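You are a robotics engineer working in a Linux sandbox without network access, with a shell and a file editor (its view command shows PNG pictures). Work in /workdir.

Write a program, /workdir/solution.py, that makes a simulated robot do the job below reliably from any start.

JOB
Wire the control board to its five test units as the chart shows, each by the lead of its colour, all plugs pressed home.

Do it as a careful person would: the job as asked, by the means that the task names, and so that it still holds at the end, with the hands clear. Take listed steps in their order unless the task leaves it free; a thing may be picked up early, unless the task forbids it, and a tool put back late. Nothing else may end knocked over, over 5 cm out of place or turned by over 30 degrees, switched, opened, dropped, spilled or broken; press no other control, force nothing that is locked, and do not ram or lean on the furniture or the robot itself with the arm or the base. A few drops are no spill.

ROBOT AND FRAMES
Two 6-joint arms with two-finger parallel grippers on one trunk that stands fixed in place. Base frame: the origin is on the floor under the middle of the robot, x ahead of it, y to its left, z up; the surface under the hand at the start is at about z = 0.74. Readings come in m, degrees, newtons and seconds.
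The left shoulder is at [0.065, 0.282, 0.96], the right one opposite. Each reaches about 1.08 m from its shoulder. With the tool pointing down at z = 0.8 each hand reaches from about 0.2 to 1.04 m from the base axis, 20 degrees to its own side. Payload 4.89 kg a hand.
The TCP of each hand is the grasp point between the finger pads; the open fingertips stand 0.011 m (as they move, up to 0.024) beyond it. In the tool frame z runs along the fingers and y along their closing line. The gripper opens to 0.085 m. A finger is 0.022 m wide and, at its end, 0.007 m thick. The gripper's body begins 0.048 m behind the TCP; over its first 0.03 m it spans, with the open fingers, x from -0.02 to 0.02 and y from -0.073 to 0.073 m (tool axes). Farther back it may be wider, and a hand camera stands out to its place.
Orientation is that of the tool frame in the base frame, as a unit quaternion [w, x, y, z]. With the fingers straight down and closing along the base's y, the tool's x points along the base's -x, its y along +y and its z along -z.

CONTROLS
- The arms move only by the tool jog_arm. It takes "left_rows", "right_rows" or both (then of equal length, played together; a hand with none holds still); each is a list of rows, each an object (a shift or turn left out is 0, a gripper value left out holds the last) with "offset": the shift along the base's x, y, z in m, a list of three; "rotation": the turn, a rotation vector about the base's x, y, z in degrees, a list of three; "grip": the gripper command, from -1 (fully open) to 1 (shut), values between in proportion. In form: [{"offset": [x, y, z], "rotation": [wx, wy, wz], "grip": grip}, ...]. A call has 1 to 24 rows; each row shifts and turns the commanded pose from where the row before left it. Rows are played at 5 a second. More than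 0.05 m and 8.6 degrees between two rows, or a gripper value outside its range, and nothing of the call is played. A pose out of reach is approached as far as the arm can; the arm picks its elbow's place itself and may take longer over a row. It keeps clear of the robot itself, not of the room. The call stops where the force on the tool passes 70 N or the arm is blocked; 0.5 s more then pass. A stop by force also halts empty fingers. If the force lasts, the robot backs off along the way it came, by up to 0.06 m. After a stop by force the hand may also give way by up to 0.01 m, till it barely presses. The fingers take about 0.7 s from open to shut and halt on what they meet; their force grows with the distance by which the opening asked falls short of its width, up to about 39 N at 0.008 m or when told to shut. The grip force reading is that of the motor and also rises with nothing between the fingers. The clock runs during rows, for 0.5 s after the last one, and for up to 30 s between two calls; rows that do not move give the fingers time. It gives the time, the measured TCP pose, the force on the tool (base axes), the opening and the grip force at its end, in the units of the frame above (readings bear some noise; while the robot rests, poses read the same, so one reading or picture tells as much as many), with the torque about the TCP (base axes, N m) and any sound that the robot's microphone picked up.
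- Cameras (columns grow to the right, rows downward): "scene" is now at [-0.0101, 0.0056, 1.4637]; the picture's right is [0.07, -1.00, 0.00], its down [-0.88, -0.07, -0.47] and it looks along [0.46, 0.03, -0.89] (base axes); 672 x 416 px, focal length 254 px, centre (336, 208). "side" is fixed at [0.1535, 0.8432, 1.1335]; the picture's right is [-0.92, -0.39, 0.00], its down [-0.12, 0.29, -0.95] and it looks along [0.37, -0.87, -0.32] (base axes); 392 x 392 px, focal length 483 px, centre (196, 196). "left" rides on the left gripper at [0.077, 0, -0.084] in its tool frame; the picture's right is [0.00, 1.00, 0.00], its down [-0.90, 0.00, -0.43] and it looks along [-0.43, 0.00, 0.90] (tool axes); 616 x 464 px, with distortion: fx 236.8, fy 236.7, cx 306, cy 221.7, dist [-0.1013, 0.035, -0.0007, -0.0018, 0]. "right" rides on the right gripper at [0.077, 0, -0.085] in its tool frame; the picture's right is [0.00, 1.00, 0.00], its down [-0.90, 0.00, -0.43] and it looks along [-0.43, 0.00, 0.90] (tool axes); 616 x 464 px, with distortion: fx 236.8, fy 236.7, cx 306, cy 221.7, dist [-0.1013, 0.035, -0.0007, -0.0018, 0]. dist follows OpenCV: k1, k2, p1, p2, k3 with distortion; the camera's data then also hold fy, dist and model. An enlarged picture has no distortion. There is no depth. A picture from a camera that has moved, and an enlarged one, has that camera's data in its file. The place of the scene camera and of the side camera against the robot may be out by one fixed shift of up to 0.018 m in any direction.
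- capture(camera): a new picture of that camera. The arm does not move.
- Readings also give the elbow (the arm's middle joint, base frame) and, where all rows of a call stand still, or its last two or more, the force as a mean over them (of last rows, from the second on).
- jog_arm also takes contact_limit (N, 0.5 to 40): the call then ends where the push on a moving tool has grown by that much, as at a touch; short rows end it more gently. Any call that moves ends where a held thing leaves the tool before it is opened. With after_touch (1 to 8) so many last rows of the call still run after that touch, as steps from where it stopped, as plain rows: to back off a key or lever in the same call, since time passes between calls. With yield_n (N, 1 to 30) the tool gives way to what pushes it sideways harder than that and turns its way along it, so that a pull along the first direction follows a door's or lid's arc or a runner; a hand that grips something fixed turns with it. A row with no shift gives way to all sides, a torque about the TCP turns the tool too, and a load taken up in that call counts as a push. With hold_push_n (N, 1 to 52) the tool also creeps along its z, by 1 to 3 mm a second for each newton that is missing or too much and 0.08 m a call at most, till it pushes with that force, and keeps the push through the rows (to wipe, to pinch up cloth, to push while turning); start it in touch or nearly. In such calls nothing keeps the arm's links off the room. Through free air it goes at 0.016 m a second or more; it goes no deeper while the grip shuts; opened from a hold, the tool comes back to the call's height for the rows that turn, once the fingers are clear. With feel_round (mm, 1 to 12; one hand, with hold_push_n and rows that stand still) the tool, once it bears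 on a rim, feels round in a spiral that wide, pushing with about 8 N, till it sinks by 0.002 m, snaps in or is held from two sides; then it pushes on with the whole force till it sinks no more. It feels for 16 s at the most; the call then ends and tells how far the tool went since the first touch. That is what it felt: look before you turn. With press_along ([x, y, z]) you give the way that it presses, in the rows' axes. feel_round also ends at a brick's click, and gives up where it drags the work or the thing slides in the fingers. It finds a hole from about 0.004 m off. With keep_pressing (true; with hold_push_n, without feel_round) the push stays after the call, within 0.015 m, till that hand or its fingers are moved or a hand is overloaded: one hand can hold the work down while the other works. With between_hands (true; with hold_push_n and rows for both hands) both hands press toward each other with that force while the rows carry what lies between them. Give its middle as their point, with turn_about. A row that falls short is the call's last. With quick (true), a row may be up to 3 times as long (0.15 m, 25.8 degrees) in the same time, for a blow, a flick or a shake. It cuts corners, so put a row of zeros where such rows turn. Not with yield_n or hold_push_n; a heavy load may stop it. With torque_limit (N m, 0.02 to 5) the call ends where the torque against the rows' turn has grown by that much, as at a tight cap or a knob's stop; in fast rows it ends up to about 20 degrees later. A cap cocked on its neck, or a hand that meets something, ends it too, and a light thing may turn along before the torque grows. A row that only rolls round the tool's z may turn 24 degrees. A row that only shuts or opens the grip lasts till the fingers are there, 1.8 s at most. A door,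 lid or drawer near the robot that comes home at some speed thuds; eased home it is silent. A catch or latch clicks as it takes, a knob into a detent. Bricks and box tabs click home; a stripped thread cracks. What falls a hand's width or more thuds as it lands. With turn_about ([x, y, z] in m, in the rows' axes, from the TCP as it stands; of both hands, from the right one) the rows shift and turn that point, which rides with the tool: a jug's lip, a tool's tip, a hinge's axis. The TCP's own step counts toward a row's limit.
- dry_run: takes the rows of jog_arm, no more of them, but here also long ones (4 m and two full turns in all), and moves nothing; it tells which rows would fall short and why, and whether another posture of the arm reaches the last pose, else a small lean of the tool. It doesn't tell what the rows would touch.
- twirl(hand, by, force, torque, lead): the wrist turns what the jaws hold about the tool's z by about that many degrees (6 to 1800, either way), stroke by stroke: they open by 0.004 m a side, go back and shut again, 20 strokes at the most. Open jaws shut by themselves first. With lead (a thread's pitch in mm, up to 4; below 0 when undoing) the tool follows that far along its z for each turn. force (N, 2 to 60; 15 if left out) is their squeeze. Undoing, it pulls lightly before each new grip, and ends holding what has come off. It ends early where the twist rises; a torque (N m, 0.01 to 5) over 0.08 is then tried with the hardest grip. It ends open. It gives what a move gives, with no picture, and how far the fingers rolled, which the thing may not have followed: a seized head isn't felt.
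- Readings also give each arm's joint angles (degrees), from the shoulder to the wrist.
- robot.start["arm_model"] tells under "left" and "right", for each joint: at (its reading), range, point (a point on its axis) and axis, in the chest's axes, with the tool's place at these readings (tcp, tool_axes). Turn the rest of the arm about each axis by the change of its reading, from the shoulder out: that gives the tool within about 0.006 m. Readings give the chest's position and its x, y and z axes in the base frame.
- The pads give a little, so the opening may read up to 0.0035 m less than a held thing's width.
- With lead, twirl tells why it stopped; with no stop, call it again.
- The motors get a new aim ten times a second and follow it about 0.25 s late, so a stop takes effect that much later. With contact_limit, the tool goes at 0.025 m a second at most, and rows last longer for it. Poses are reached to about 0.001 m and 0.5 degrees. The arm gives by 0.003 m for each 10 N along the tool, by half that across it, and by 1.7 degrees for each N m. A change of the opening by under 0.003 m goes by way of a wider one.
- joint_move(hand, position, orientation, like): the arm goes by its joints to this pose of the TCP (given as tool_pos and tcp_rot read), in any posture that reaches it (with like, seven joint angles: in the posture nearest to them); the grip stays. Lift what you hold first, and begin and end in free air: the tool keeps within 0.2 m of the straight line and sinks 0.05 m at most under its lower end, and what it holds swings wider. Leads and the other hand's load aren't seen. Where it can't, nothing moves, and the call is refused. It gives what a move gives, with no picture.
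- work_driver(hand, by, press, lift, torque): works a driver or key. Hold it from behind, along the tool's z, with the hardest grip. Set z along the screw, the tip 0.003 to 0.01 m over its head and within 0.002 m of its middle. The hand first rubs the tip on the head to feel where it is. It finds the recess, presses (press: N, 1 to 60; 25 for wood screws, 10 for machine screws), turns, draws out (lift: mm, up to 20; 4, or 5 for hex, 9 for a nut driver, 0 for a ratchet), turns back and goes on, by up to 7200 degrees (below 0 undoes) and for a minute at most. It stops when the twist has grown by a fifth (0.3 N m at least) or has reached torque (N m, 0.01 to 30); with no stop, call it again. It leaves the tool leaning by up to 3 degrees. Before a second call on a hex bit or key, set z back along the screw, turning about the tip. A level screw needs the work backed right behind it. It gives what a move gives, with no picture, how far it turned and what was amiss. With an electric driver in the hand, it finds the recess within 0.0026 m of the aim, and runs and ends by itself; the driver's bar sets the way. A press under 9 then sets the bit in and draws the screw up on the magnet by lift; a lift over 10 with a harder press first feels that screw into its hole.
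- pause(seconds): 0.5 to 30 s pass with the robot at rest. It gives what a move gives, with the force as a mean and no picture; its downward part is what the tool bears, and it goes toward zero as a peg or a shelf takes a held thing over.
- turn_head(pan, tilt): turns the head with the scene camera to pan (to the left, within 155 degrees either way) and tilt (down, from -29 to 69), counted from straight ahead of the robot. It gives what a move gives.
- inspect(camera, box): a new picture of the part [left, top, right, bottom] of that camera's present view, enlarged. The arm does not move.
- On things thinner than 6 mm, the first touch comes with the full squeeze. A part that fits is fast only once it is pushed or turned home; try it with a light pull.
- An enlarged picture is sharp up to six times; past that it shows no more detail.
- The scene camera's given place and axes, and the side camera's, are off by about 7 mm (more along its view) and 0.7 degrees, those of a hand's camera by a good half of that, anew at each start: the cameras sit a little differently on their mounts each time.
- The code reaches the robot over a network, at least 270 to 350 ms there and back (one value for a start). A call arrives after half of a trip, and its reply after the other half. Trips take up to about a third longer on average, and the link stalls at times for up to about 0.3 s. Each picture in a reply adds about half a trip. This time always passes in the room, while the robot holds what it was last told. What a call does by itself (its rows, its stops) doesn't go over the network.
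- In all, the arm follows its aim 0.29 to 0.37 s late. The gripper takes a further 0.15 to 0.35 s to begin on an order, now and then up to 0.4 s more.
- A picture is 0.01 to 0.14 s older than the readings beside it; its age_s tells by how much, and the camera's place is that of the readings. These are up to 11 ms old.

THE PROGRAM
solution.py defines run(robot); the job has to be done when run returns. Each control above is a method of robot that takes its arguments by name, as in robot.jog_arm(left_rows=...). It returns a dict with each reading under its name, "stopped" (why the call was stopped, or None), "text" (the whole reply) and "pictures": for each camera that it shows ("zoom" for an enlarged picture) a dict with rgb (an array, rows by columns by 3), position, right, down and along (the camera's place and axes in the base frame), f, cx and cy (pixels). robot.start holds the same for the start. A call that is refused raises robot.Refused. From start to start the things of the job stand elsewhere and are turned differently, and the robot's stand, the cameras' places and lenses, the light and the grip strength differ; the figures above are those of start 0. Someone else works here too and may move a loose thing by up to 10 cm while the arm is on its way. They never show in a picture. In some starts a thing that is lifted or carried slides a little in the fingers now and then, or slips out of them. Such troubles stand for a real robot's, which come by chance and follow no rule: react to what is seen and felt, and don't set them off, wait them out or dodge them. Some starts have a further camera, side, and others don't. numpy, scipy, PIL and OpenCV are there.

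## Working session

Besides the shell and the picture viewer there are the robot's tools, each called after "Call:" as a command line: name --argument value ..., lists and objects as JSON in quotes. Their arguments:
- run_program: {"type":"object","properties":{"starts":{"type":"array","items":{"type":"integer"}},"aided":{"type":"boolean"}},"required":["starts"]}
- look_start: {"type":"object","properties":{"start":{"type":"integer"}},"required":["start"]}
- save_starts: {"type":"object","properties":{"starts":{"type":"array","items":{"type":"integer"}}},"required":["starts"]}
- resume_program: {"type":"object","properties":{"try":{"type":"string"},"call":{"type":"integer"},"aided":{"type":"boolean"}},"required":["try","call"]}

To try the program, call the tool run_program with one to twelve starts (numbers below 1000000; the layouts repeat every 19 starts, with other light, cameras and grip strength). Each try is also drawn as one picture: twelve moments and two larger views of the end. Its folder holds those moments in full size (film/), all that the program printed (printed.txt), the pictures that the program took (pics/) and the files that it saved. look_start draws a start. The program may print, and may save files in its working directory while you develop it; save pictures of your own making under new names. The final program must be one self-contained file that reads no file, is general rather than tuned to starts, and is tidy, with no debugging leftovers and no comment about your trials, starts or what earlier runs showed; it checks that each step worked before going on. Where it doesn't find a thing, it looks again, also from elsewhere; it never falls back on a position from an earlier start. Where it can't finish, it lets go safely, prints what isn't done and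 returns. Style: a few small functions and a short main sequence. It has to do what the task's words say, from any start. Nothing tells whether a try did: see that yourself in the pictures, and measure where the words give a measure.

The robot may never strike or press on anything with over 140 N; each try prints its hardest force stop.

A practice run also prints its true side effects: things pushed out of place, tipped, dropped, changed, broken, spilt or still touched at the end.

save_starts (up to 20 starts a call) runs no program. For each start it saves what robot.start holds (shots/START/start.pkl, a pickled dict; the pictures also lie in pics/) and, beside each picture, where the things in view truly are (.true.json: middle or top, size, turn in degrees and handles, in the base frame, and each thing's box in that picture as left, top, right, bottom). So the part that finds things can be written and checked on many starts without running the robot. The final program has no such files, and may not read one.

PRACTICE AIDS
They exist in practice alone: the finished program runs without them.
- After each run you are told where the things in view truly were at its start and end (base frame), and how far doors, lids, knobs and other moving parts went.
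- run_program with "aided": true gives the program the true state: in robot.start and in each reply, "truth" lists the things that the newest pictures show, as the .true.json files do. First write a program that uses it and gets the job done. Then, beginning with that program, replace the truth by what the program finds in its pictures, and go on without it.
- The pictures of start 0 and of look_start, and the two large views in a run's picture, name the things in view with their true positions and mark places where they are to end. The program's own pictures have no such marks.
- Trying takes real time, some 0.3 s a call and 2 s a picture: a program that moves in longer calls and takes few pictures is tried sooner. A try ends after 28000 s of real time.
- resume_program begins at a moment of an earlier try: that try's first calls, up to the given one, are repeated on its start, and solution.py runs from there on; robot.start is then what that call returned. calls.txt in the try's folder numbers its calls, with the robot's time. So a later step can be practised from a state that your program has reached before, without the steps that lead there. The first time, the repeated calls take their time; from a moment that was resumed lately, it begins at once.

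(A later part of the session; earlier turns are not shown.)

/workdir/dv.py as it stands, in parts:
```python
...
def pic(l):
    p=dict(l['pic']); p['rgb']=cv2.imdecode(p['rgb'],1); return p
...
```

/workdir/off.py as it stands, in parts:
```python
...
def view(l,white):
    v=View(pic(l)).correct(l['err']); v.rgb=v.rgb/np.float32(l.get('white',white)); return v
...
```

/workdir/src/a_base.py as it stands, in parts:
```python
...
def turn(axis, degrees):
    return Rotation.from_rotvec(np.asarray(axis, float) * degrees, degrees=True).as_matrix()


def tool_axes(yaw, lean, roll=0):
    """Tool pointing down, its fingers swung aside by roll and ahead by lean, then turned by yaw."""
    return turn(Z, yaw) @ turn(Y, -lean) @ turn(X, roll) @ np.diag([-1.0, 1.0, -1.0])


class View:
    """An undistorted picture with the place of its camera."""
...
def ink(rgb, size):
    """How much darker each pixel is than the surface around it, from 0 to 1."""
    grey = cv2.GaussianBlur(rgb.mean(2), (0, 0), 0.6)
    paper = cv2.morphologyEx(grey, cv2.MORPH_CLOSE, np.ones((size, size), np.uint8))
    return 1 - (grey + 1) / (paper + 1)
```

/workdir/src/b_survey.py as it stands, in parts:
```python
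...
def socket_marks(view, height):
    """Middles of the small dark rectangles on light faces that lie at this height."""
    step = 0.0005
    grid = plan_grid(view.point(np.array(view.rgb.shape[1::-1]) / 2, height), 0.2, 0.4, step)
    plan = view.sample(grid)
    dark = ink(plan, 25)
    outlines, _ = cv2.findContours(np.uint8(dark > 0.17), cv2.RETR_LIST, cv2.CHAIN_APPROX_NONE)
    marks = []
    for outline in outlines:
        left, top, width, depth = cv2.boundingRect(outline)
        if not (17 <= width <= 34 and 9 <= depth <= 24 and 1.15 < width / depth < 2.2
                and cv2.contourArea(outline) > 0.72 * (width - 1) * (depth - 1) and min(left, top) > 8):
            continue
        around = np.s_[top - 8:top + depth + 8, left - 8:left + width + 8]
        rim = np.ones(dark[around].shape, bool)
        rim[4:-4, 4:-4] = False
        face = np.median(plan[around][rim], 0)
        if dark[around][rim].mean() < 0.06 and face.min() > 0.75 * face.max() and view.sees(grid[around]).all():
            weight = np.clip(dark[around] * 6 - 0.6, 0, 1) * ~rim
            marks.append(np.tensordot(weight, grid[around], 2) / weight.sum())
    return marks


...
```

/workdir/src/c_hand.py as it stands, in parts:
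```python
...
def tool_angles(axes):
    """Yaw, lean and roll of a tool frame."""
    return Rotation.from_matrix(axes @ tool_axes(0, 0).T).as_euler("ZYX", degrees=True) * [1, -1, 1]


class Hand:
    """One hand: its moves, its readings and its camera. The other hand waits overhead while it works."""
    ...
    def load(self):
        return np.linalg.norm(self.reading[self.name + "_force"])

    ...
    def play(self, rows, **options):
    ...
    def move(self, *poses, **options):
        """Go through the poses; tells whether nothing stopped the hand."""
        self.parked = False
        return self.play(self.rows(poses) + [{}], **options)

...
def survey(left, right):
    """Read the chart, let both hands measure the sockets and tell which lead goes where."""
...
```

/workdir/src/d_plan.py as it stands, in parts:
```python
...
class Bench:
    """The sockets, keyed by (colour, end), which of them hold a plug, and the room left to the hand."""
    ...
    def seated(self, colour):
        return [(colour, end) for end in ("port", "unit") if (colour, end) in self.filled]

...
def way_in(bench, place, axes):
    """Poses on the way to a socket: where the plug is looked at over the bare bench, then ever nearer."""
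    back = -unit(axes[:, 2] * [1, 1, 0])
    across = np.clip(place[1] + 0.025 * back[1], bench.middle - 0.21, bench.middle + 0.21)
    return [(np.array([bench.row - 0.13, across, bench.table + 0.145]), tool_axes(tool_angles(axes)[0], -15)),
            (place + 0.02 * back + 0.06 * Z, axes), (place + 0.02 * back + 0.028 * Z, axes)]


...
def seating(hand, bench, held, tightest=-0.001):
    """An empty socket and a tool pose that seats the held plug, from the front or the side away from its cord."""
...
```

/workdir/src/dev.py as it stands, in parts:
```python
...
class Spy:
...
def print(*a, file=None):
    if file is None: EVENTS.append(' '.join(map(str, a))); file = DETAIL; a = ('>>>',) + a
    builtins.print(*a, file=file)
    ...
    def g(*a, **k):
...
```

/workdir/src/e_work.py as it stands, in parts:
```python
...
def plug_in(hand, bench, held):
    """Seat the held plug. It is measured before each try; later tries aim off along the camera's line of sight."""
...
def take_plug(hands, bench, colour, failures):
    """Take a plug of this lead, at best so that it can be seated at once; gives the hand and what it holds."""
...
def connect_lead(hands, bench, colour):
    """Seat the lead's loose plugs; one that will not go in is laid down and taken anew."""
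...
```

View /workdir/v/s.png

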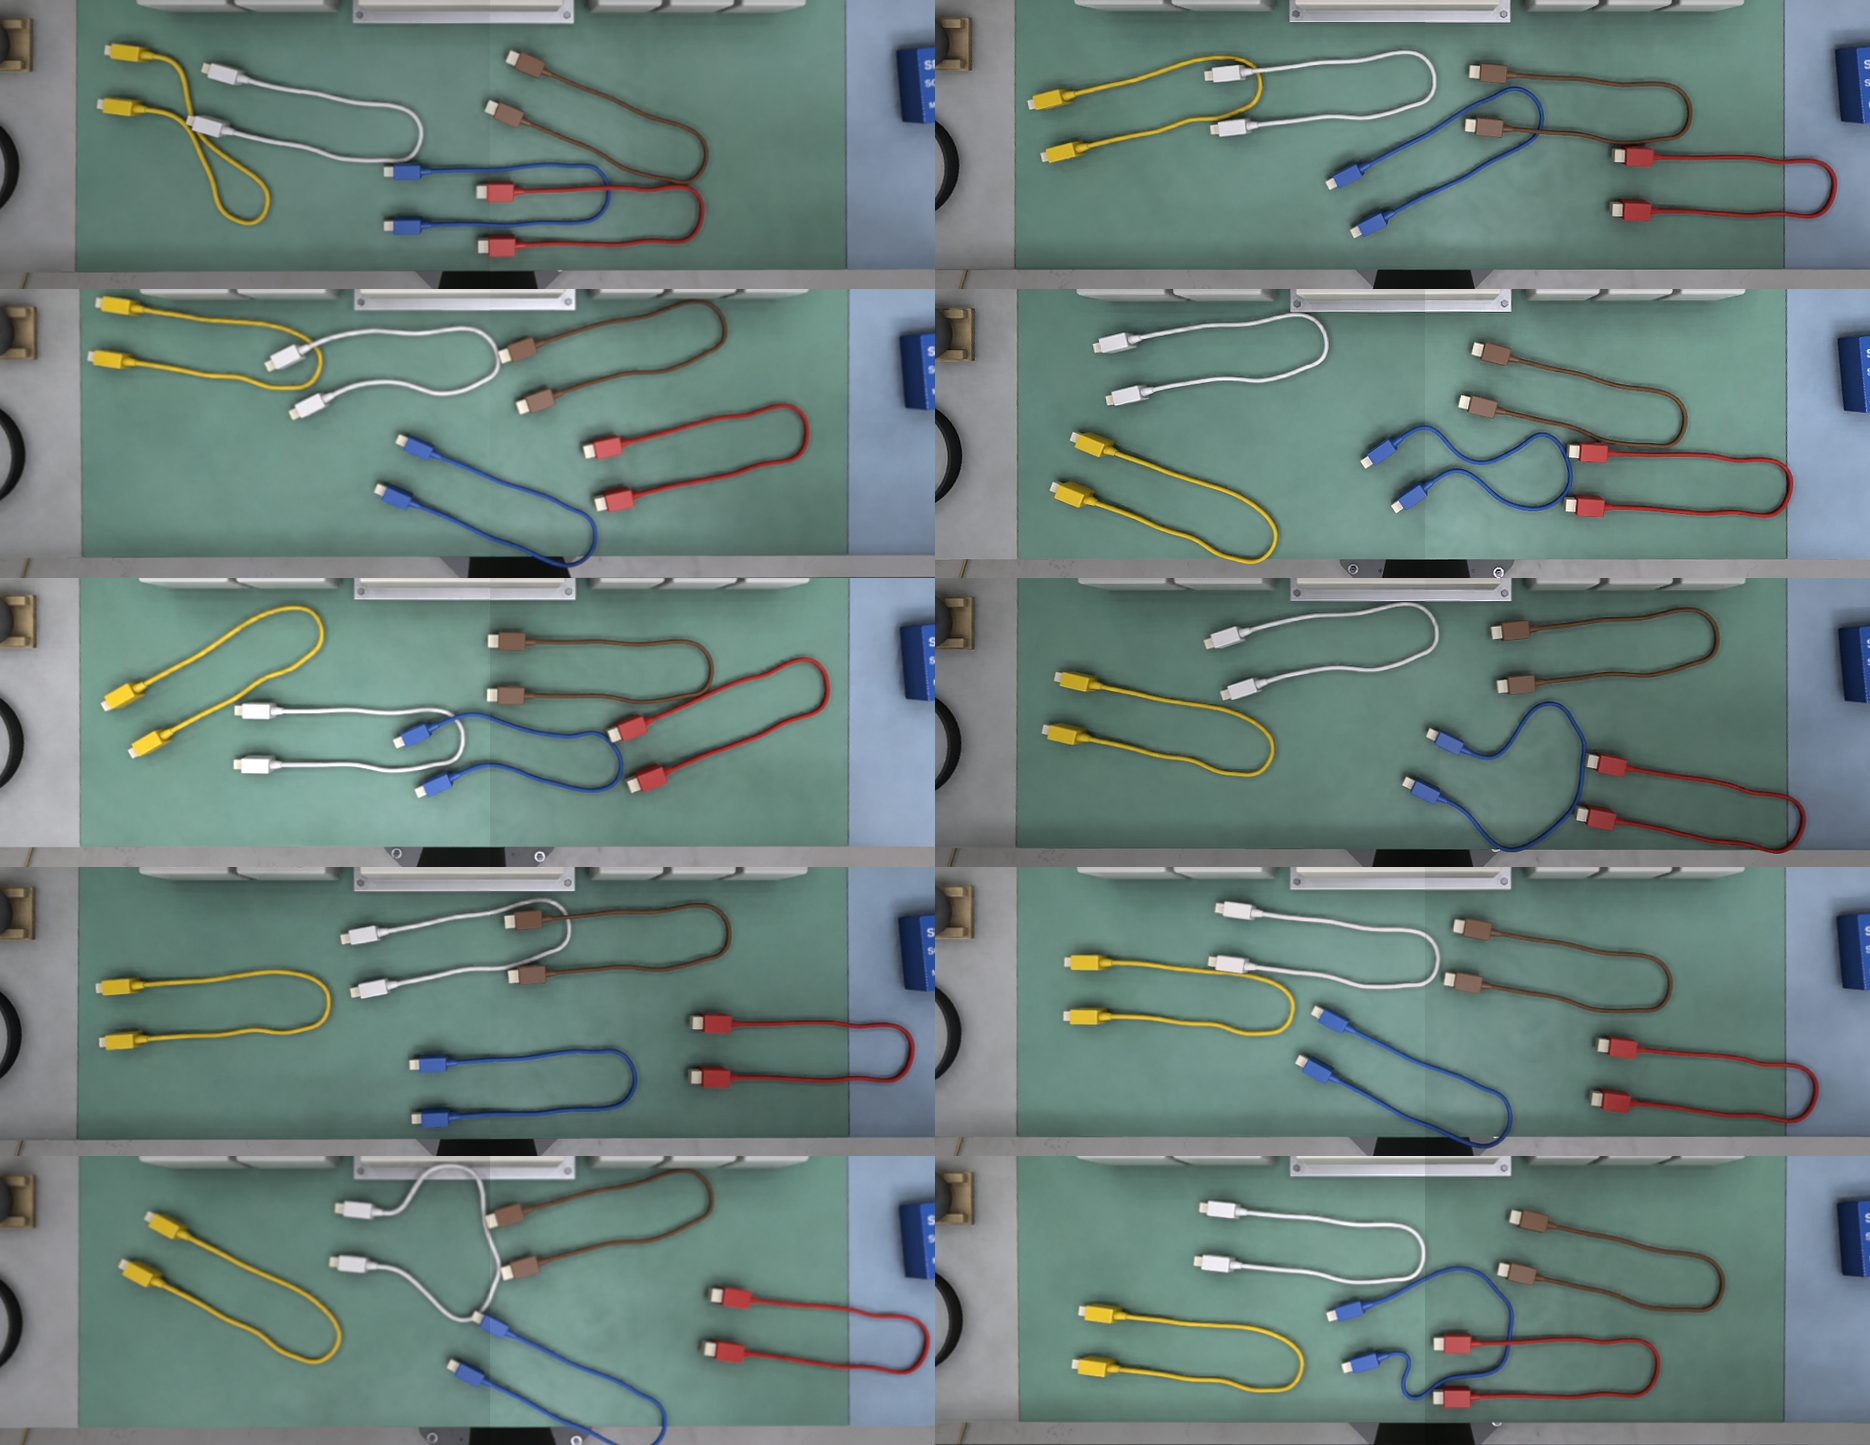

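View /workdir/v/s2.png

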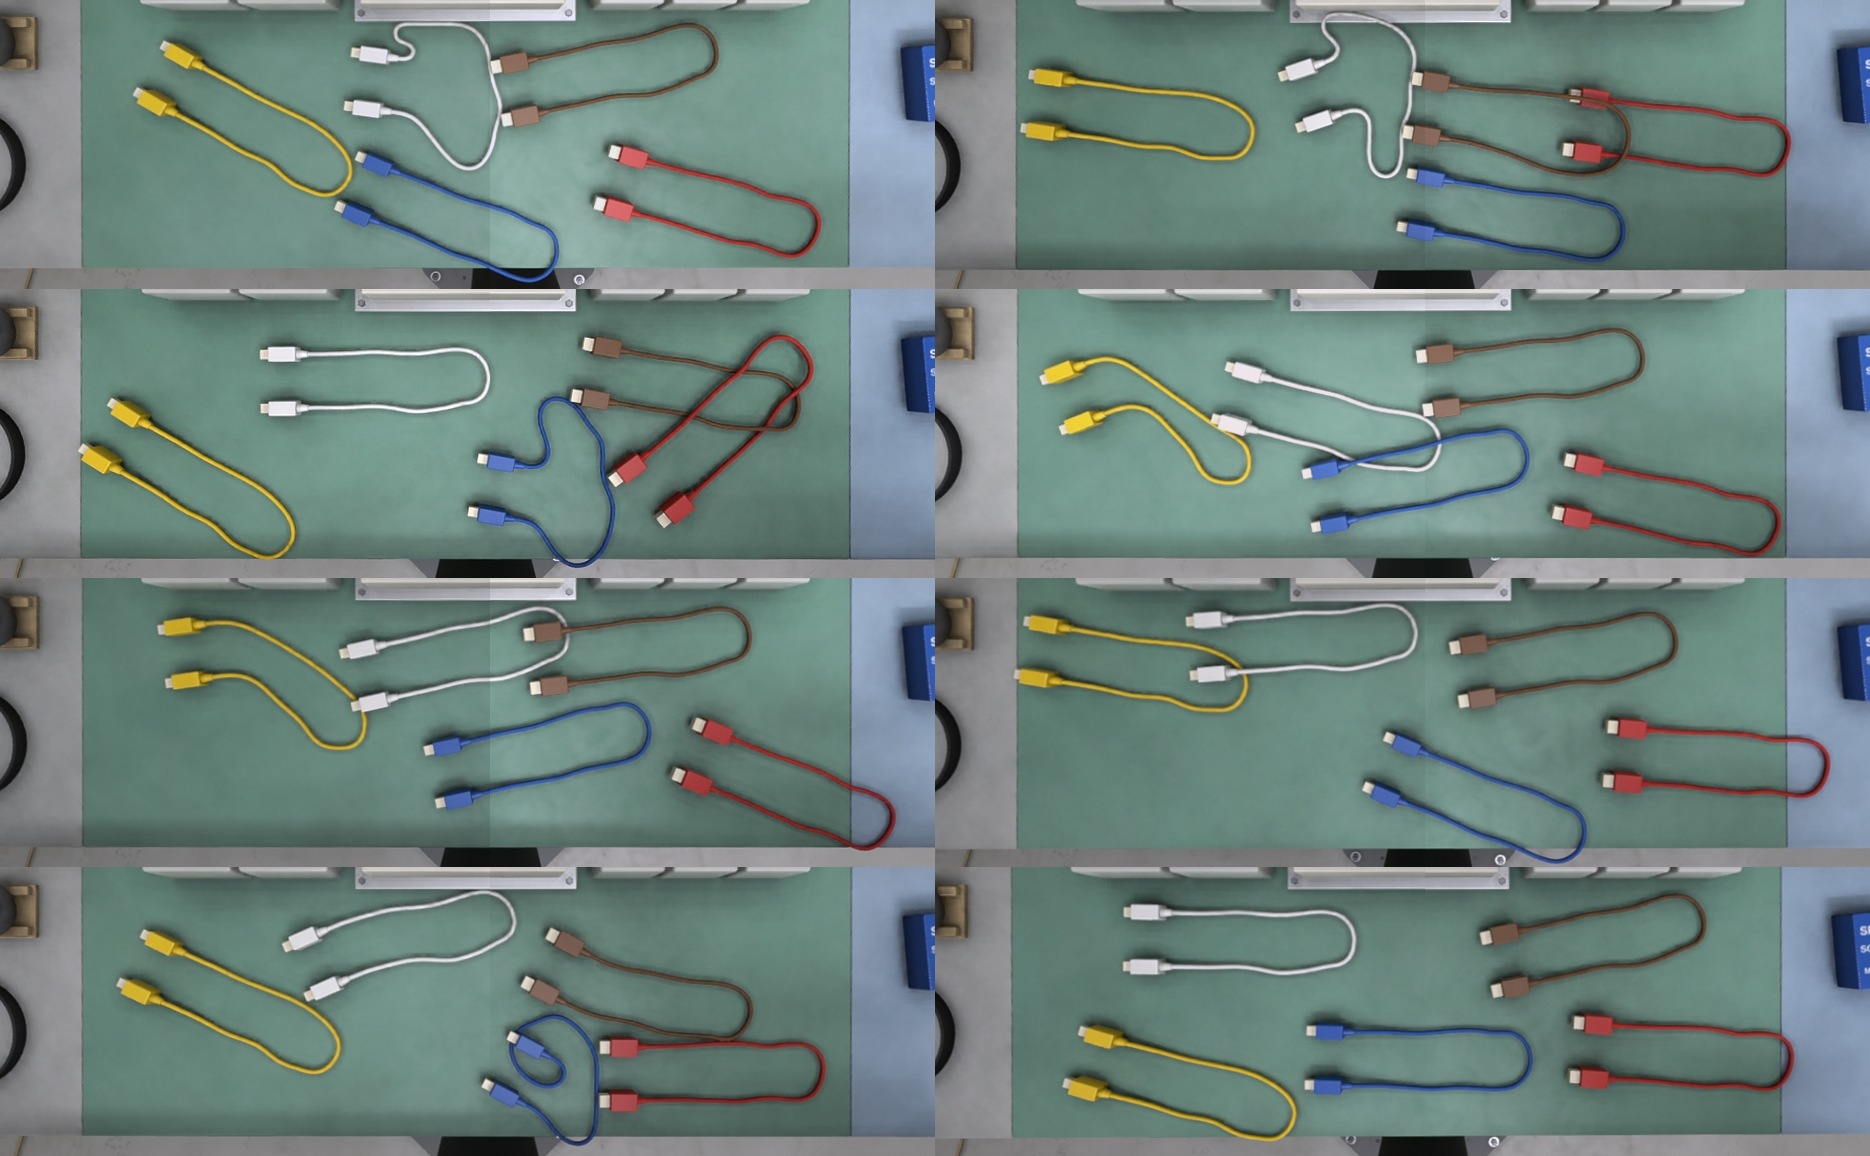

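```bash
cd /workdir; cat off.py; cat > st.py <<'E'
import sys,re,glob,pickle,numpy as np
# one entry per pick: colour hand lying(x-row,y-port,yaw,pitch,roll) grip -> insertion yaw/lean, results
for run in sorted(sum([glob.glob(f'runs/{p}*') for p in sys.argv[1:]],[]),key=lambda r:(r[:8],int(r.split('start')[1]))):
    try: W=pickle.load(open(run+'/wiring.pkl','rb'))[0]
    except Exception: continue
    row=np.mean([s[0] for p in W.values() for s in p]); out=[]; last=''; seated={}
    for l in open(run+'/detail.txt'):
        if l.startswith('pick_up'):
            m=re.match(r'pick_up (\w+) +(\w+)\[(.*?)\]\[(.*?)\] q\S+ Grip\((.*?)\)',l); col=m[2]
            p=np.array(m[3].split(),float); a=np.array(m[4].split(),float); g=m[5].split(',')
            out.append(f"|{col[:2]}{seated.get(col,0)+1}{m[1][0].upper()} {(p[0]-row)*1e3:.0f},{(p[1]-W[col][0][1])*1e3:.0f} y{a[0]:.0f} r{a[2]:.0f} s{g[2]}" if seated.get(col,0) or any(col[:2] in o for o in out) else f"\n  {col[:2]}1{m[1][0].upper()} s{g[2]}")
        elif l.startswith('  #') and ' t=' in l:
            m=re.search(r'\] \[(.*?)\] F',l); last=m[1] if m else last
        elif l.startswith('press_home'):
            a=np.array(last.split(),float); out.append(f"@{a[0]:.0f}/{a[1]:.0f}")
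        elif l.startswith('= press_home'):
            ok='True' in l; out[-1]+='+' if ok else '-'; seated[col]=seated.get(col,0)+ok
        elif l.startswith('unplug'): col=re.search(r'\((\w+),',l)[1]; seated[col]-=1; out.append('UNPLUG')
        elif l.startswith('>>>') and 'lead:' in l: out.append('!'+l.split(': ')[-1].strip()[4:22])
    print(run[5:],f'row {row:.2f}',' '.join(out).replace('\n  ',' ; ' if '-1' in sys.argv else '\n  '))
E
python3 st.py 020 | cut -c1-260
```

```text
import pickle, sys, time
exec(open('src/a_base.py').read()+open('src/b_survey.py').read()+open('src/b2_plug.py').read()+open('src/c_hand.py').read()+open('src/d_plan.py').read()+open('src/e_work.py').read())
from dv import load,pic
from sheet import sheet
np.set_printoptions(precision=1,suppress=True,linewidth=200)
def white_of(L):
    v=View(pic(L[10])).correct(L[-1]['err']); m=in_one_row(socket_marks(v,0.777))
    return np.median(v.sample(plan_grid(m[1]-0.011*X,0.003,0.015,0.001)),axis=(0,1))
def view(l,white):
    v=View(pic(l)).correct(l['err']); v.rgb=v.rgb/np.float32(l.get('white',white)); return v
def overlay(v,p,half=170):
    im=np.clip(v.rgb*170,0,255).astype(np.uint8); m=PlugMatcher.__new__(PlugMatcher)
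    PlugMatcher.__init__(m,p.colour,[],p.centre)
    eye=((v.place-p.centre)@p.axes)[None,None]
    for part in (0,1):
        pts,n,w,rim=m.outline(part,eye)
        for q,ww,r in zip(v.pixel(p.centre+pts[0]@p.axes.T),w[0],rim[0]):
            if ww>0: cv2.circle(im,(int(q[0]*16),int(q[1]*16)),26,(255,0,255) if r else (0,255,255),-1,cv2.LINE_AA,4)
    c=v.pixel(p.centre)
    return cv2.getRectSubPix(im,(2*half,2*half),(float(c[0]),float(c[1])))
def angs(p):
    y,pi,r=Rotation.from_matrix(p.axes).as_euler('ZYX',degrees=True); return np.array([y,pi,(r+90)%180-90])
def results(run):
    R=[]
    with open(f'runs/{run}/res.pkl','rb') as f:
        while True:
            try: R.append(pickle.load(f))
            except EOFError: return R
def mk(d): return Plug(d['colour'],d['centre'],d['axes'],d['quality'])
020_start21 row 0.45 
  re1L s37 @0/38+ |re2L -131,-117 y-170 r-90 s43 @-90/43+ 
  br1L s43 @-0/44+ |br2L -68,-76 y-108 r40 s43 @-1/44+ 
  wh1L s49 @0/47+ |wh2R -182,30 y157 r-89 s55 @90/55+ 
  ye1L s37 @0/39+ |ye2R -157,-49 y166 r-20 s49 @0/47+ 
  bl1L s37 @0/37+ |bl2R -208,-65 y-180 r-90 s37 @90/38+
020_start22 row 0.50 
  re1L s37 @0/38+ |re2L -154,-164 y-163 r3 s37 @-0/38+ 
  br1L s37 @0/38+ |br2L -66,-73 y-113 r81 s37 @-90/44+ 
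  wh1L s43 @0/44+ |wh2R -138,39 y134 r-90 s49 @90/52+ 
  ye1L s37 @-0/37+ |ye2R -130,-159 y-120 r0 s43 @-0/44+ 
  bl1L s37 @-0/39+ |bl2R -130,-184 y-100 r0 s43 @0/40+
020_start24 row 0.45 
  re1L s31 @-1/32+ |re2L -122,-144 y-149 r-87 s37 @-90/36+ 
  br1L s43 @-0/45+ |br2L -98,-111 y-137 r87 s37 @-90/37+ 
  wh1L s43 @-0/44+ |wh2R -65,13 y114 r-89 s43 @90/46+ 
  ye1L s37 @-0/37+ |ye2R -107,2 y138 r-88 s43 @90/45+ 
  bl1R s49 @-0/49+ UNPLUG @-0/36+ UNPLUG @0/35+ UNPLUG @-0/35+ UNPLUG @0/35+ UNPLUG @0/36+ UNPLUG @-0/35+ UNPLUG @0/35+ UNPLUG @0/35+ UNPLUG @-0/36+ UNPLUG @0/36+ UNPLUG @-0/35- @-0/35+ UNPLUG @1/35+ UNPLUG @0/35+
020_start25 row 0.45 
  re1L s37 @0/37+ |re2L -149,-197 y-130 r0 s37 !plug cannot be sea |re2L -197,-89 y-174 r-90 s43 @-90/43+ 
  br1L s43 @-0/45+ |br2L -72,-77 y-113 r86 s37 @-90/42- @-90/42+ 
  wh1L s43 @0/41+ |wh2R -101,-60 y-159 r-90 s55 @89/57+ 
  ye1L s37 @0/38+ |ye2R -98,13 y129 r-88 s43 @90/44+ 
  bl1L s37 @0/38+ |bl2R -172,-175 y-136 r0 s43 !plug cannot be sea |bl2R -182,-109 y-150 r0 s43 !plug cannot be sea |bl2R -215,-101 y-169 r0 s37 @-0/38+
020_start27 row 0.50 
  re1L s37 @-0/42+ |re2L -144,-200 y-129 r0 s43 @-0/44+ 
  br1L s43 @0/44+ |br2L -77,-46 y-156 r-90 s37 @-90/40+ 
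  wh1L s37 @1/43+ |wh2R -110,-74 y-172 r72 s37 @90/38+ 
  ye1L s37 @0/38+ |ye2R -181,-86 y-153 r-87 s37 !plug cannot be sea |ye2R -196,-99 y-150 r0 s49 @-0/51- @0/52+ 
  bl1L s37 @-90/41- @-90/40- @-90/39- !plug did not go in !lug was found that !lug was found that !lug was found that !lug was found that !lug was found that !lug was found that !lug was found that !lug was found that !lug was found that !lug was found that !l
020_start28 row 0.45 
  re1L s37 @0/36+ |re2L -212,-45 y172 r-5 s37 !plug cannot be sea |re2L -202,-93 y-158 r-16 s37 @0/37+ 
  br1L s37 @0/38+ |br2L -61,-84 y-104 r53 s37 @0/49- @1/48- @-0/47- !plug did not go in |br2L -166,-76 y-130 r36 s37 !plug is not square |br2L -176,-84 y-130 r45 s37 !plug is not square UNPLUG @0/35+ |br2L -167,-50 y-129 r88 s31 @-90/32- @-90/33- @-90/33+ 
  wh1L s37 @-0/38+ |wh2R -117,37 y130 r0 s55 !plug cannot be sea |wh2R -197,-109 y-170 r29 s43 @0/42+ 
  ye1L s37 @-0/37+ |ye2R -218,-133 y-142 r-88 s37 @90/37+ 
  bl1L s37 @0/38+ |bl2R -136,-103 y-147 r2 s43 !hand did not get t |bl2R -139,-68 y169 r-1 s43 @0/41+
020_start29 row 0.50 
  re1L s37 @0/37+ |re2L -132,-117 y-171 r-90 s43 @-91/44+ 
  br1L s43 @0/44+ |br2L -76,-95 y-119 r46 s37 @-0/38+ 
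  wh1L s37 @-0/37+ UNPLUG @-0/35+ |wh2R -145,-102 y-133 r0 s43 @1/44+ 
  ye1L s37 @-0/38+ |ye2R -144,63 y138 r0 s49 @0/49+ 
  bl1L s37 @0/37- @-0/37+ UNPLUG @0/36+ UNPLUG @-0/35+ UNPLUG @-0/36+ UNPLUG @0/35+ UNPLUG @0/36+ UNPLUG @-0/35+ UNPLUG @0/36+ UNPLUG @0/36+ UNPLUG @0/35+ UNPLUG @0/36+ UNPLUG
020_start31 row 0.45 
  re1L s37 @-0/38+ |re2L -75,-91 y-131 r69 s43 !fingers missed the UNPLUG @-0/33+ |re2L -71,-24 y-97 r86 s37 @-90/41+ 
  br1L s37 @-0/39- @0/39+ UNPLUG @-0/36+ UNPLUG @-0/36+ |br2L -67,-27 y-120 r0 s90 !plug cannot be sea UNPLUG @0/57- @-0/57- @0/56- !plug did not go in |br1L -189,-123 y118 r-63 s43 !fingers missed the |br1L -195,-115 y126 r-69 s43
020_start32 row 0.45 
  re1L s37 @-0/37+ |re2L -202,-201 y-138 r-90 s37 !plug cannot be sea |re2L -158,-90 y-178 r-1 s31 @0/29+ 
  br1L s49 !plug is not square |br1L -78,-186 y53 r0 s31 @0/33+ |br2L -88,-141 y-148 r3 s37 @0/36+ 
  wh1L s37 @0/38+ |wh2R -137,17 y161 r-66 s55 @91/55+ 
  ye1L s31 !plug is not square |ye1L -132,261 y49 r0 s37 @-0/37+ |ye2R -216,-181 y-144 r-90 s37 @90/39- @89/40- @90/39- !plug did not go in |ye2R -205,-102 y-123 r-9 s31 @0/32+ 
  bl1L s37 @-0/41+ |bl2R -149,22 y-179 r2 s37 @0/38+
020_start33 row 0.45 
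  re1L s43 @1/46+ |re2L -176,-160 y-144 r0 s37 !plug cannot be sea |re2L -198,-110 y-138 r24 s37 @0/37+ 
  br1L s43 @-0/45+ |br2L -73,-63 y-126 r89 s37 @-90/37+ 
  wh1L s37 @-0/37+ |wh2R -149,-9 y177 r57 s55 @91/54+ 
  ye1L s43 @-0/44+ |ye2R -110,-50 y-154 r36 s55 @-0/55- @0/13+ 
  bl1L s37 @0/38+ UNPLUG @-0/35+ UNPLUG @0/37+ UNPLUG @-0/36+ UNPLUG @-0/36+ UNPLUG @-0/36+ UNPLUG @-0/35+ UNPLUG @0/36+ UNPLUG @0/37+ UNPLUG @-0/34+ UNPLUG
020_start36 row 0.45 
  re1L s37 @-0/38+ |re2L -154,-148 y-156 r-74 s37 @-91/56- @-90/57- @-90/56- !plug did not go in |re2L -183,-99 y-174 r-90 s37 @-90/46+ 
  br1L s37 @-0/39+ |br2L -77,-109 y-105 r90 s43 @-90/44+ 
  wh1L s49 @-0/56+ |wh2R -102,-27 y-173 r-90 s55 @90/57+ 
  ye1L s37 @-0/38+ |ye2R -221,-88 y-136 r-50 s37 !thing is in the fi |ye2R -222,-88 y-138 r-42 s43 !fingers missed the |ye2R -225,-86 y-140 r-41 s43 !thing is in the fi UNPLUG @-0/34- @-0/38- @0/37+ |ye2R -126,144 y119 r0 s43 @0/44+ 
  bl1L s49 @-0/51+ |bl2R -190,-8 y125 r0 s37 @-0/37+
```

```bash
cd /workdir; python3 - <<'E'
from dv import load
L=load('runs/020_start21')
for i in (25,30,36,37,38):
    print(i,L[i]['tag'],[t for t in L[i]['truth'] if 'red' in t['name']])
E
cat src/probe.py; cat src/reach.py; sed -n 1,40p runs/020_start21/calls.txt | cut -c1-150 | head -8; grep -n "draw_clear" -A4 runs/020_start21/detail.txt | head -12 | cut -c1-200
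```

```text
25 measure_held red [{'name': 'red lead', 'centre': [0.385, 0.024, 0.812], 'corners': [[0.294, -0.053, 0.755], [0.294, -0.053, 0.755], [0.45, 0.041, 0.801], [0.397, 0.061, 0.872]], 'top_z': 0.883}, {'name': 'red plug', 'centre': [0.277, -0.063, 0.751], 'size': [0.016, 0.013, 0.042], 'yaw': -148.0, 'tilt': 77, 'foot_top_z': [0.738, 0.763]}, {'name': 'red plug', 'centre': [0.319, 0.069, 0.861], 'size': [0.016, 0.013, 0.042], 'yaw': 90.0, 'tilt': 53, 'foot_top_z': [0.843, 0.878]}]
30 pick_up red [{'name': 'red lead', 'centre': [0.455, -0.006, 0.778], 'corners': [[0.338, -0.044, 0.748], [0.338, -0.044, 0.748], [0.518, -0.023, 0.775], [0.45, 0.07, 0.808]], 'top_z': 0.835}, {'name': 'red plug', 'centre': [0.318, -0.047, 0.748], 'size': [0.016, 0.013, 0.042], 'yaw': 103.0, 'tilt': 90, 'foot_top_z': [0.74, 0.756]}, {'name': 'red plug', 'centre': [0.45, 0.07, 0.788], 'size': [0.016, 0.013, 0.042], 'yaw': 90.0, 'tilt': 0, 'foot_top_z': [0.767, 0.809]}]
36 pick_up brown [{'name': 'red lead', 'centre': [0.454, 0.184, 0.863], 'corners': [[0.45, 0.3, 0.808], [0.45, 0.07, 0.808], [0.451, 0.071, 0.818], [0.45, 0.3, 0.813]], 'top_z': 0.912}, {'name': 'red plug', 'centre': [0.45, 0.3, 0.788], 'size': [0.016, 0.013, 0.042], 'yaw': 90.0, 'tilt': 0, 'foot_top_z': [0.767, 0.809]}, {'name': 'red plug', 'centre': [0.45, 0.07, 0.788], 'size': [0.016, 0.013, 0.042], 'yaw': 90.0, 'tilt': 0, 'foot_top_z': [0.767, 0.809]}]
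37 measure_held brown [{'name': 'red lead', 'centre': [0.454, 0.184, 0.863], 'corners': [[0.45, 0.3, 0.808], [0.45, 0.07, 0.808], [0.451, 0.071, 0.818], [0.45, 0.3, 0.813]], 'top_z': 0.912}, {'name': 'red plug', 'centre': [0.45, 0.3, 0.788], 'size': [0.016, 0.013, 0.042], 'yaw': 90.0, 'tilt': 0, 'foot_top_z': [0.767, 0.809]}, {'name': 'red plug', 'centre': [0.45, 0.07, 0.788], 'size': [0.016, 0.013, 0.042], 'yaw': 90.0, 'tilt': 0, 'foot_top_z': [0.767, 0.809]}]
38 plug_spots brown [{'name': 'red lead', 'centre': [0.454, 0.184, 0.863], 'corners': [[0.45, 0.3, 0.808], [0.45, 0.07, 0.808], [0.451, 0.071, 0.818], [0.45, 0.3, 0.813]], 'top_z': 0.912}, {'name': 'red plug', 'centre': [0.45, 0.3, 0.788], 'size': [0.016, 0.013, 0.042], 'yaw': 90.0, 'tilt': 0, 'foot_top_z': [0.767, 0.809]}, {'name': 'red plug', 'centre': [0.45, 0.07, 0.788], 'size': [0.016, 0.013, 0.042], 'yaw': 90.0, 'tilt': 0, 'foot_top_z': [0.767, 0.809]}]
def run(robot):
    np.set_printoptions(precision=4, suppress=True, linewidth=200)
    hand = Hand(robot)
    shift = np.array([0.45, -0.5, 1.35]) - robot.start["right_tool_pos"]
    n = int(np.linalg.norm(shift) / 0.04) + 1
    r = robot.jog_arm(right_rows=[{"offset": (shift / n).tolist()}] * n); print(r['right_tool_pos'], r['stopped'])
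    hand.move((np.array([0.4, 0.1, 1.0]), tool_axes(0, -15)))
    for z in (0.9, 1.06, 1.12):
        print(z, [''.join('.' if hand.reaches((np.array([x, y, z]), tool_axes(0, -15))) else 'x' for y in (-0.3, -0.2, -0.1, 0, 0.15, 0.3)) for x in (0.24, 0.28, 0.32)])
    hand.shut()
    # front pose, camera over the units' tops, fingers over nothing tall: tool along the row
    for lean in (37, 45, 53):
        ax = tool_axes(-90, lean)
        p = np.array([0.445, -0.315, 0.85])
        hand.move((p + 0.05 * Z, ax), (p, ax))
        hand.move((p - 0.088 * Z, ax), contact_limit=4)
        print(lean, hand.place, tool_angles(hand.axes), hand.reading['left_force'], hand.reading['left_torque'], hand.reading['stopped'])
        hand.rise(0.88)
    for lean in (37, 45):
        ax = tool_axes(-90, lean)
        p = np.array([0.36, -0.315, 0.772])
        hand.move((p + 0.11 * Z, ax), (p + 0.02 * Z, ax)); hand.creep(p, ax)
        hand.move((p + 0.08 * X, ax), contact_limit=4)
        print('side', lean, hand.place, hand.reading['left_force'], hand.reading['left_torque'], hand.reading['stopped'])
        hand.move((hand.place - 0.02 * X, ax)); hand.rise(0.88)
def run(robot):
    import pickle
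    out = {}
    for h, o, sg in (('left', 'right', 1), ('right', 'left', -1)):
        r = robot.pause(seconds=0.5)
        for name, goal in ((o, np.array([0.45, -0.33 * sg, 1.36])), (h, np.array([0.48, 0.1 * sg, 0.95]))):
            d = goal - r[name + '_tool_pos']; n = int(np.linalg.norm(d) / 0.04) + 1
            r = robot.jog_arm(**{name + '_rows': [{'offset': list(d / n)}] * n})
        hand = Hand(robot); hand.reading = {k.replace(h, 'left'): v for k, v in r.items() if k.startswith(h)}
        def ok(p, ax):
            t = robot.dry_run(**{h + '_rows': hand.rows([(hand.place, ax), (p + 0.06 * Z, ax), (p, ax)], 0.25, 40)})['text']
            return '.' if 'fall short' not in t else 'B' if "robot's body" in t else 'O' if 'other arm' in t else 'x'
        lines = []
        for x in (0.45, 0.5):
            for y in (-0.31, -0.21, -0.11, 0.0, 0.12, 0.22, 0.3):
                s = ''
                for yaw in (-135, -90, -45, 0, 45, 90):
                    for phi in (15, 30, 45):
                        ax = tool_axes(yaw, phi)
                        s += ok(np.array([x, y, 0.805]) - 0.02 * turn(Z, yaw) @ X, ax)
                    s += ' '
                lines.append(f'{h} ins {x} {y:5} {s}')
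        for x in (0.22, 0.3, 0.38):
            for y in (-0.3, -0.2, -0.05, 0.1, 0.25, 0.38):
                s = ''
                for yaw in (-180, -135, -90, -45, 0, 45, 90):
                    for e in (30, 45, 65):
                        s += ok(np.array([x, y, 0.765]) + 0.015 * turn(Z, yaw) @ X, tool_axes(yaw, e - 90))
                    s += ' '
                lines.append(f'{h} pick {x} {y:5} {s}')
        open('map.txt', 'a').write('\n'.join(lines) + '\n')
1 2.7 s jog_arm
2 6.1 s jog_arm
3 7.7 s turn_head
4 8.0 s capture
5 8.5 s inspect
6 12.4 s jog_arm
7 12.8 s inspect
8 15.3 s jog_arm
74:draw_clear left  red 0 
75-  #65 t=120.2 L 19  [0.2519, -0.0087, 0.8903] [ -0. -15.  -0.] F [-0.3, 1.6, -0.3] gap 0.0157 
76:= draw_clear None  cpu 0.0
77-  #67 t=122.4 L 4  [0.3208, 0.0697, 0.8834] [ -0. -15.  -0.] F [-0.6, 0.1, 0.0] gap 0.0157 
78-measure_held left red[-0.0039 -0.      0.0243][ -0. -53.   0.] q1.20 
79-  #68 pic 25 measure_held red
80-= fit_held_plug red[0.3181 0.0697 0.859 ][180.  37.   0.] q0.99 ERR [-0.9  0.7 -2. ] dtilt -0 cpu 1.4
--
171:draw_clear left  brown 0 
172-  #128 t=240.1 L 18  [0.2485, 0.0541, 0.8871] [ -0. -15.   0.] F [0.6, -0.4, 0.1] gap 0.0159 
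173:= draw_clear None  cpu 0.0
174-  #130 t=242.3 L 4  [0.3204, 0.1344, 0.8842] [ -0. -15.  -0.] F [-0.3, 0.6, -0.5] gap 0.0159 
```

```bash
cd /workdir; cp -r src src_v5; python3 - <<'E'
import re
p='src/b_survey.py'; s=open(p).read()
s=s.replace("""    dark = ink(plan, 25)
    outlines""","""    dark, white = ink(plan, 25), np.percentile(view.rgb, 97, axis=(0, 1))
    outlines""").replace("face = np.median(plan[around][rim], 0)","face = np.median(plan[around][rim], 0) / white")
open(p,'w').write(s)
E
python3 - <<'E'
exec(open('/workdir/off.py').read())
import glob
for run in sorted(glob.glob('runs/020_start*')):
    L=load(run); out=[]
    for l in L[1:22]:
        if l['tag'] or l['cam']=='scene': continue
        v=View(pic(l)); m=socket_marks(v,0.777); out.append(len(m))
    print(run[-7:],out, np.percentile(v.rgb,97,axis=(0,1)))
E
cat > src/lay.py <<'E'
def run(robot):
    import pickle
    np.set_printoptions(precision=3, suppress=True)
    hands = left, right = Hand(robot, "left"), Hand(robot, "right")
    left.other, right.other = right, left
    bench = Bench(survey(left, right))
    robot.turn_head(pan=0, tilt=66)
    V = dict(A=(50, -0.2, -0.14), B=(75, -0.17, -0.17), C=(-105, -0.17, -0.2), D=(0, -0.17, -0.17), E=(-125, -0.2, -0.17), F=(25, -0.21, -0.1))
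    pics = []
    for colour in ("brown", "red", "yellow"):
        hand, held = take_plug(hands, bench, colour, 0)
        port = bench.sockets[colour, "port"]; out = []
        for name in 'ABCDEFCA':
            yaw, x, y = V[name]
            axes = tool_axes(yaw, -15); base = np.array([bench.row, port[1], bench.table])
            top = base + [x, y, 0] - 0.045 * turn(Z, yaw) @ X
            ok = hand.move((np.array([bench.row - 0.17, hand.place[1], bench.table + 0.41]), tool_axes(tool_angles(hand.axes)[0], -15)), (top + 0.41 * Z, axes))
            short = np.linalg.norm(hand.place - top - 0.41 * Z)
            hand.play([{}] * 5)
            def free():
                r = robot.inspect(camera="scene", box=[240, 130, 460, 300]); pics.append((colour + name, r["pictures"]["zoom"]["rgb"]))
                T = sorted([t for t in r["truth"] if t["name"] == colour + " plug"], key=lambda t: -np.linalg.norm(t["centre"] - hand.place))
                if not T: return '?'
                t = T[0]; c = (t['centre'] - base) * 1e3
                return f"{c[0]:.0f},{c[1]:.0f},{c[2]:.0f} t{t['tilt']} h{(t['foot_top_z'][1] - t['foot_top_z'][0]) * 1e3:.0f}"
            a = free()
            hand.move((top + 0.36 * Z, axes), (base + [-0.13, 0, 0.145], axes))
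            key, place, ax = seating(hand, bench, held)
            hand.move(*way_in(bench, place, ax))
            hand.move((place + 0.028 * Z, ax))
            b = free()
            hand.move(way_in(bench, place, ax)[0])
            out.append(f"{name}{'' if short < 0.01 else ' short%.2f' % short}: {a} > {b}")
        print(colour, f'row {bench.row:.2f}', ' | '.join(out))
        try: plug_in(hand, bench, held)
        except Trouble as e: print(e); break
        connect_lead(hands, bench, colour)
    pickle.dump([(n, cv2.imencode('.jpg', p)[1]) for n, p in pics], open('pics.pkl', 'wb'))
E
./build.sh lay.py
```

```text
start21 [4, 8, 8, 2, 7, 5, 6, 6, 2, 3, 5, 2, 5, 5, 5, 5, 2, 3, 5] [172. 170. 161.]
start22 [6, 9, 6, 2, 6, 5, 5, 5, 3, 3, 4, 2, 5, 5, 5, 5, 3, 3, 4] [164. 170. 162.]
start24 [5, 7, 5, 2, 5, 6, 6, 5, 3, 3, 4, 2, 6, 5, 5, 5, 2, 3, 4] [167. 166. 155.]
start25 [5, 6, 6, 2, 4, 5, 5, 5, 4, 3, 4, 2, 4, 5, 5, 5, 4, 3, 4] [153. 158. 155.]
start27 [5, 9, 9, 2, 6, 5, 5, 5, 4, 3, 4, 2, 5, 6, 6, 5, 4, 4, 4] [192. 193. 185.]
start28 [6, 6, 5, 2, 4, 5, 6, 6, 4, 3, 4, 2, 5, 6, 6, 6, 2, 3, 4] [193. 184. 166.]
start29 [5, 11, 8, 2, 7, 5, 6, 6, 2, 3, 4, 3, 5, 5, 6, 5, 3, 3, 4] [227. 224. 206.]
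start30 [5, 10, 7, 5, 7, 9, 5, 7, 9, 6, 2, 5, 6, 5, 5, 3, 3, 4, 2, 4] [253. 213. 186.]
start31 [5, 7, 6, 2, 6, 5, 6, 5, 4, 3, 4, 2, 6, 5, 5, 5, 5, 3, 4] [188. 188. 178.]
start32 [5, 8, 7, 2, 6, 6, 6, 5, 3, 3, 4, 2, 4, 5, 5, 5, 2, 3, 4] [152. 151. 140.]
start33 [5, 8, 7, 2, 5, 5, 5, 5, 3, 3, 4, 2, 5, 5, 5, 5, 2, 3, 4] [229. 234. 230.]
start36 [5, 8, 7, 2, 5, 5, 6, 5, 3, 3, 4, 2, 6, 5, 6, 5, 2, 3, 4] [201. 195. 188.]
1167 ../solution.py
```

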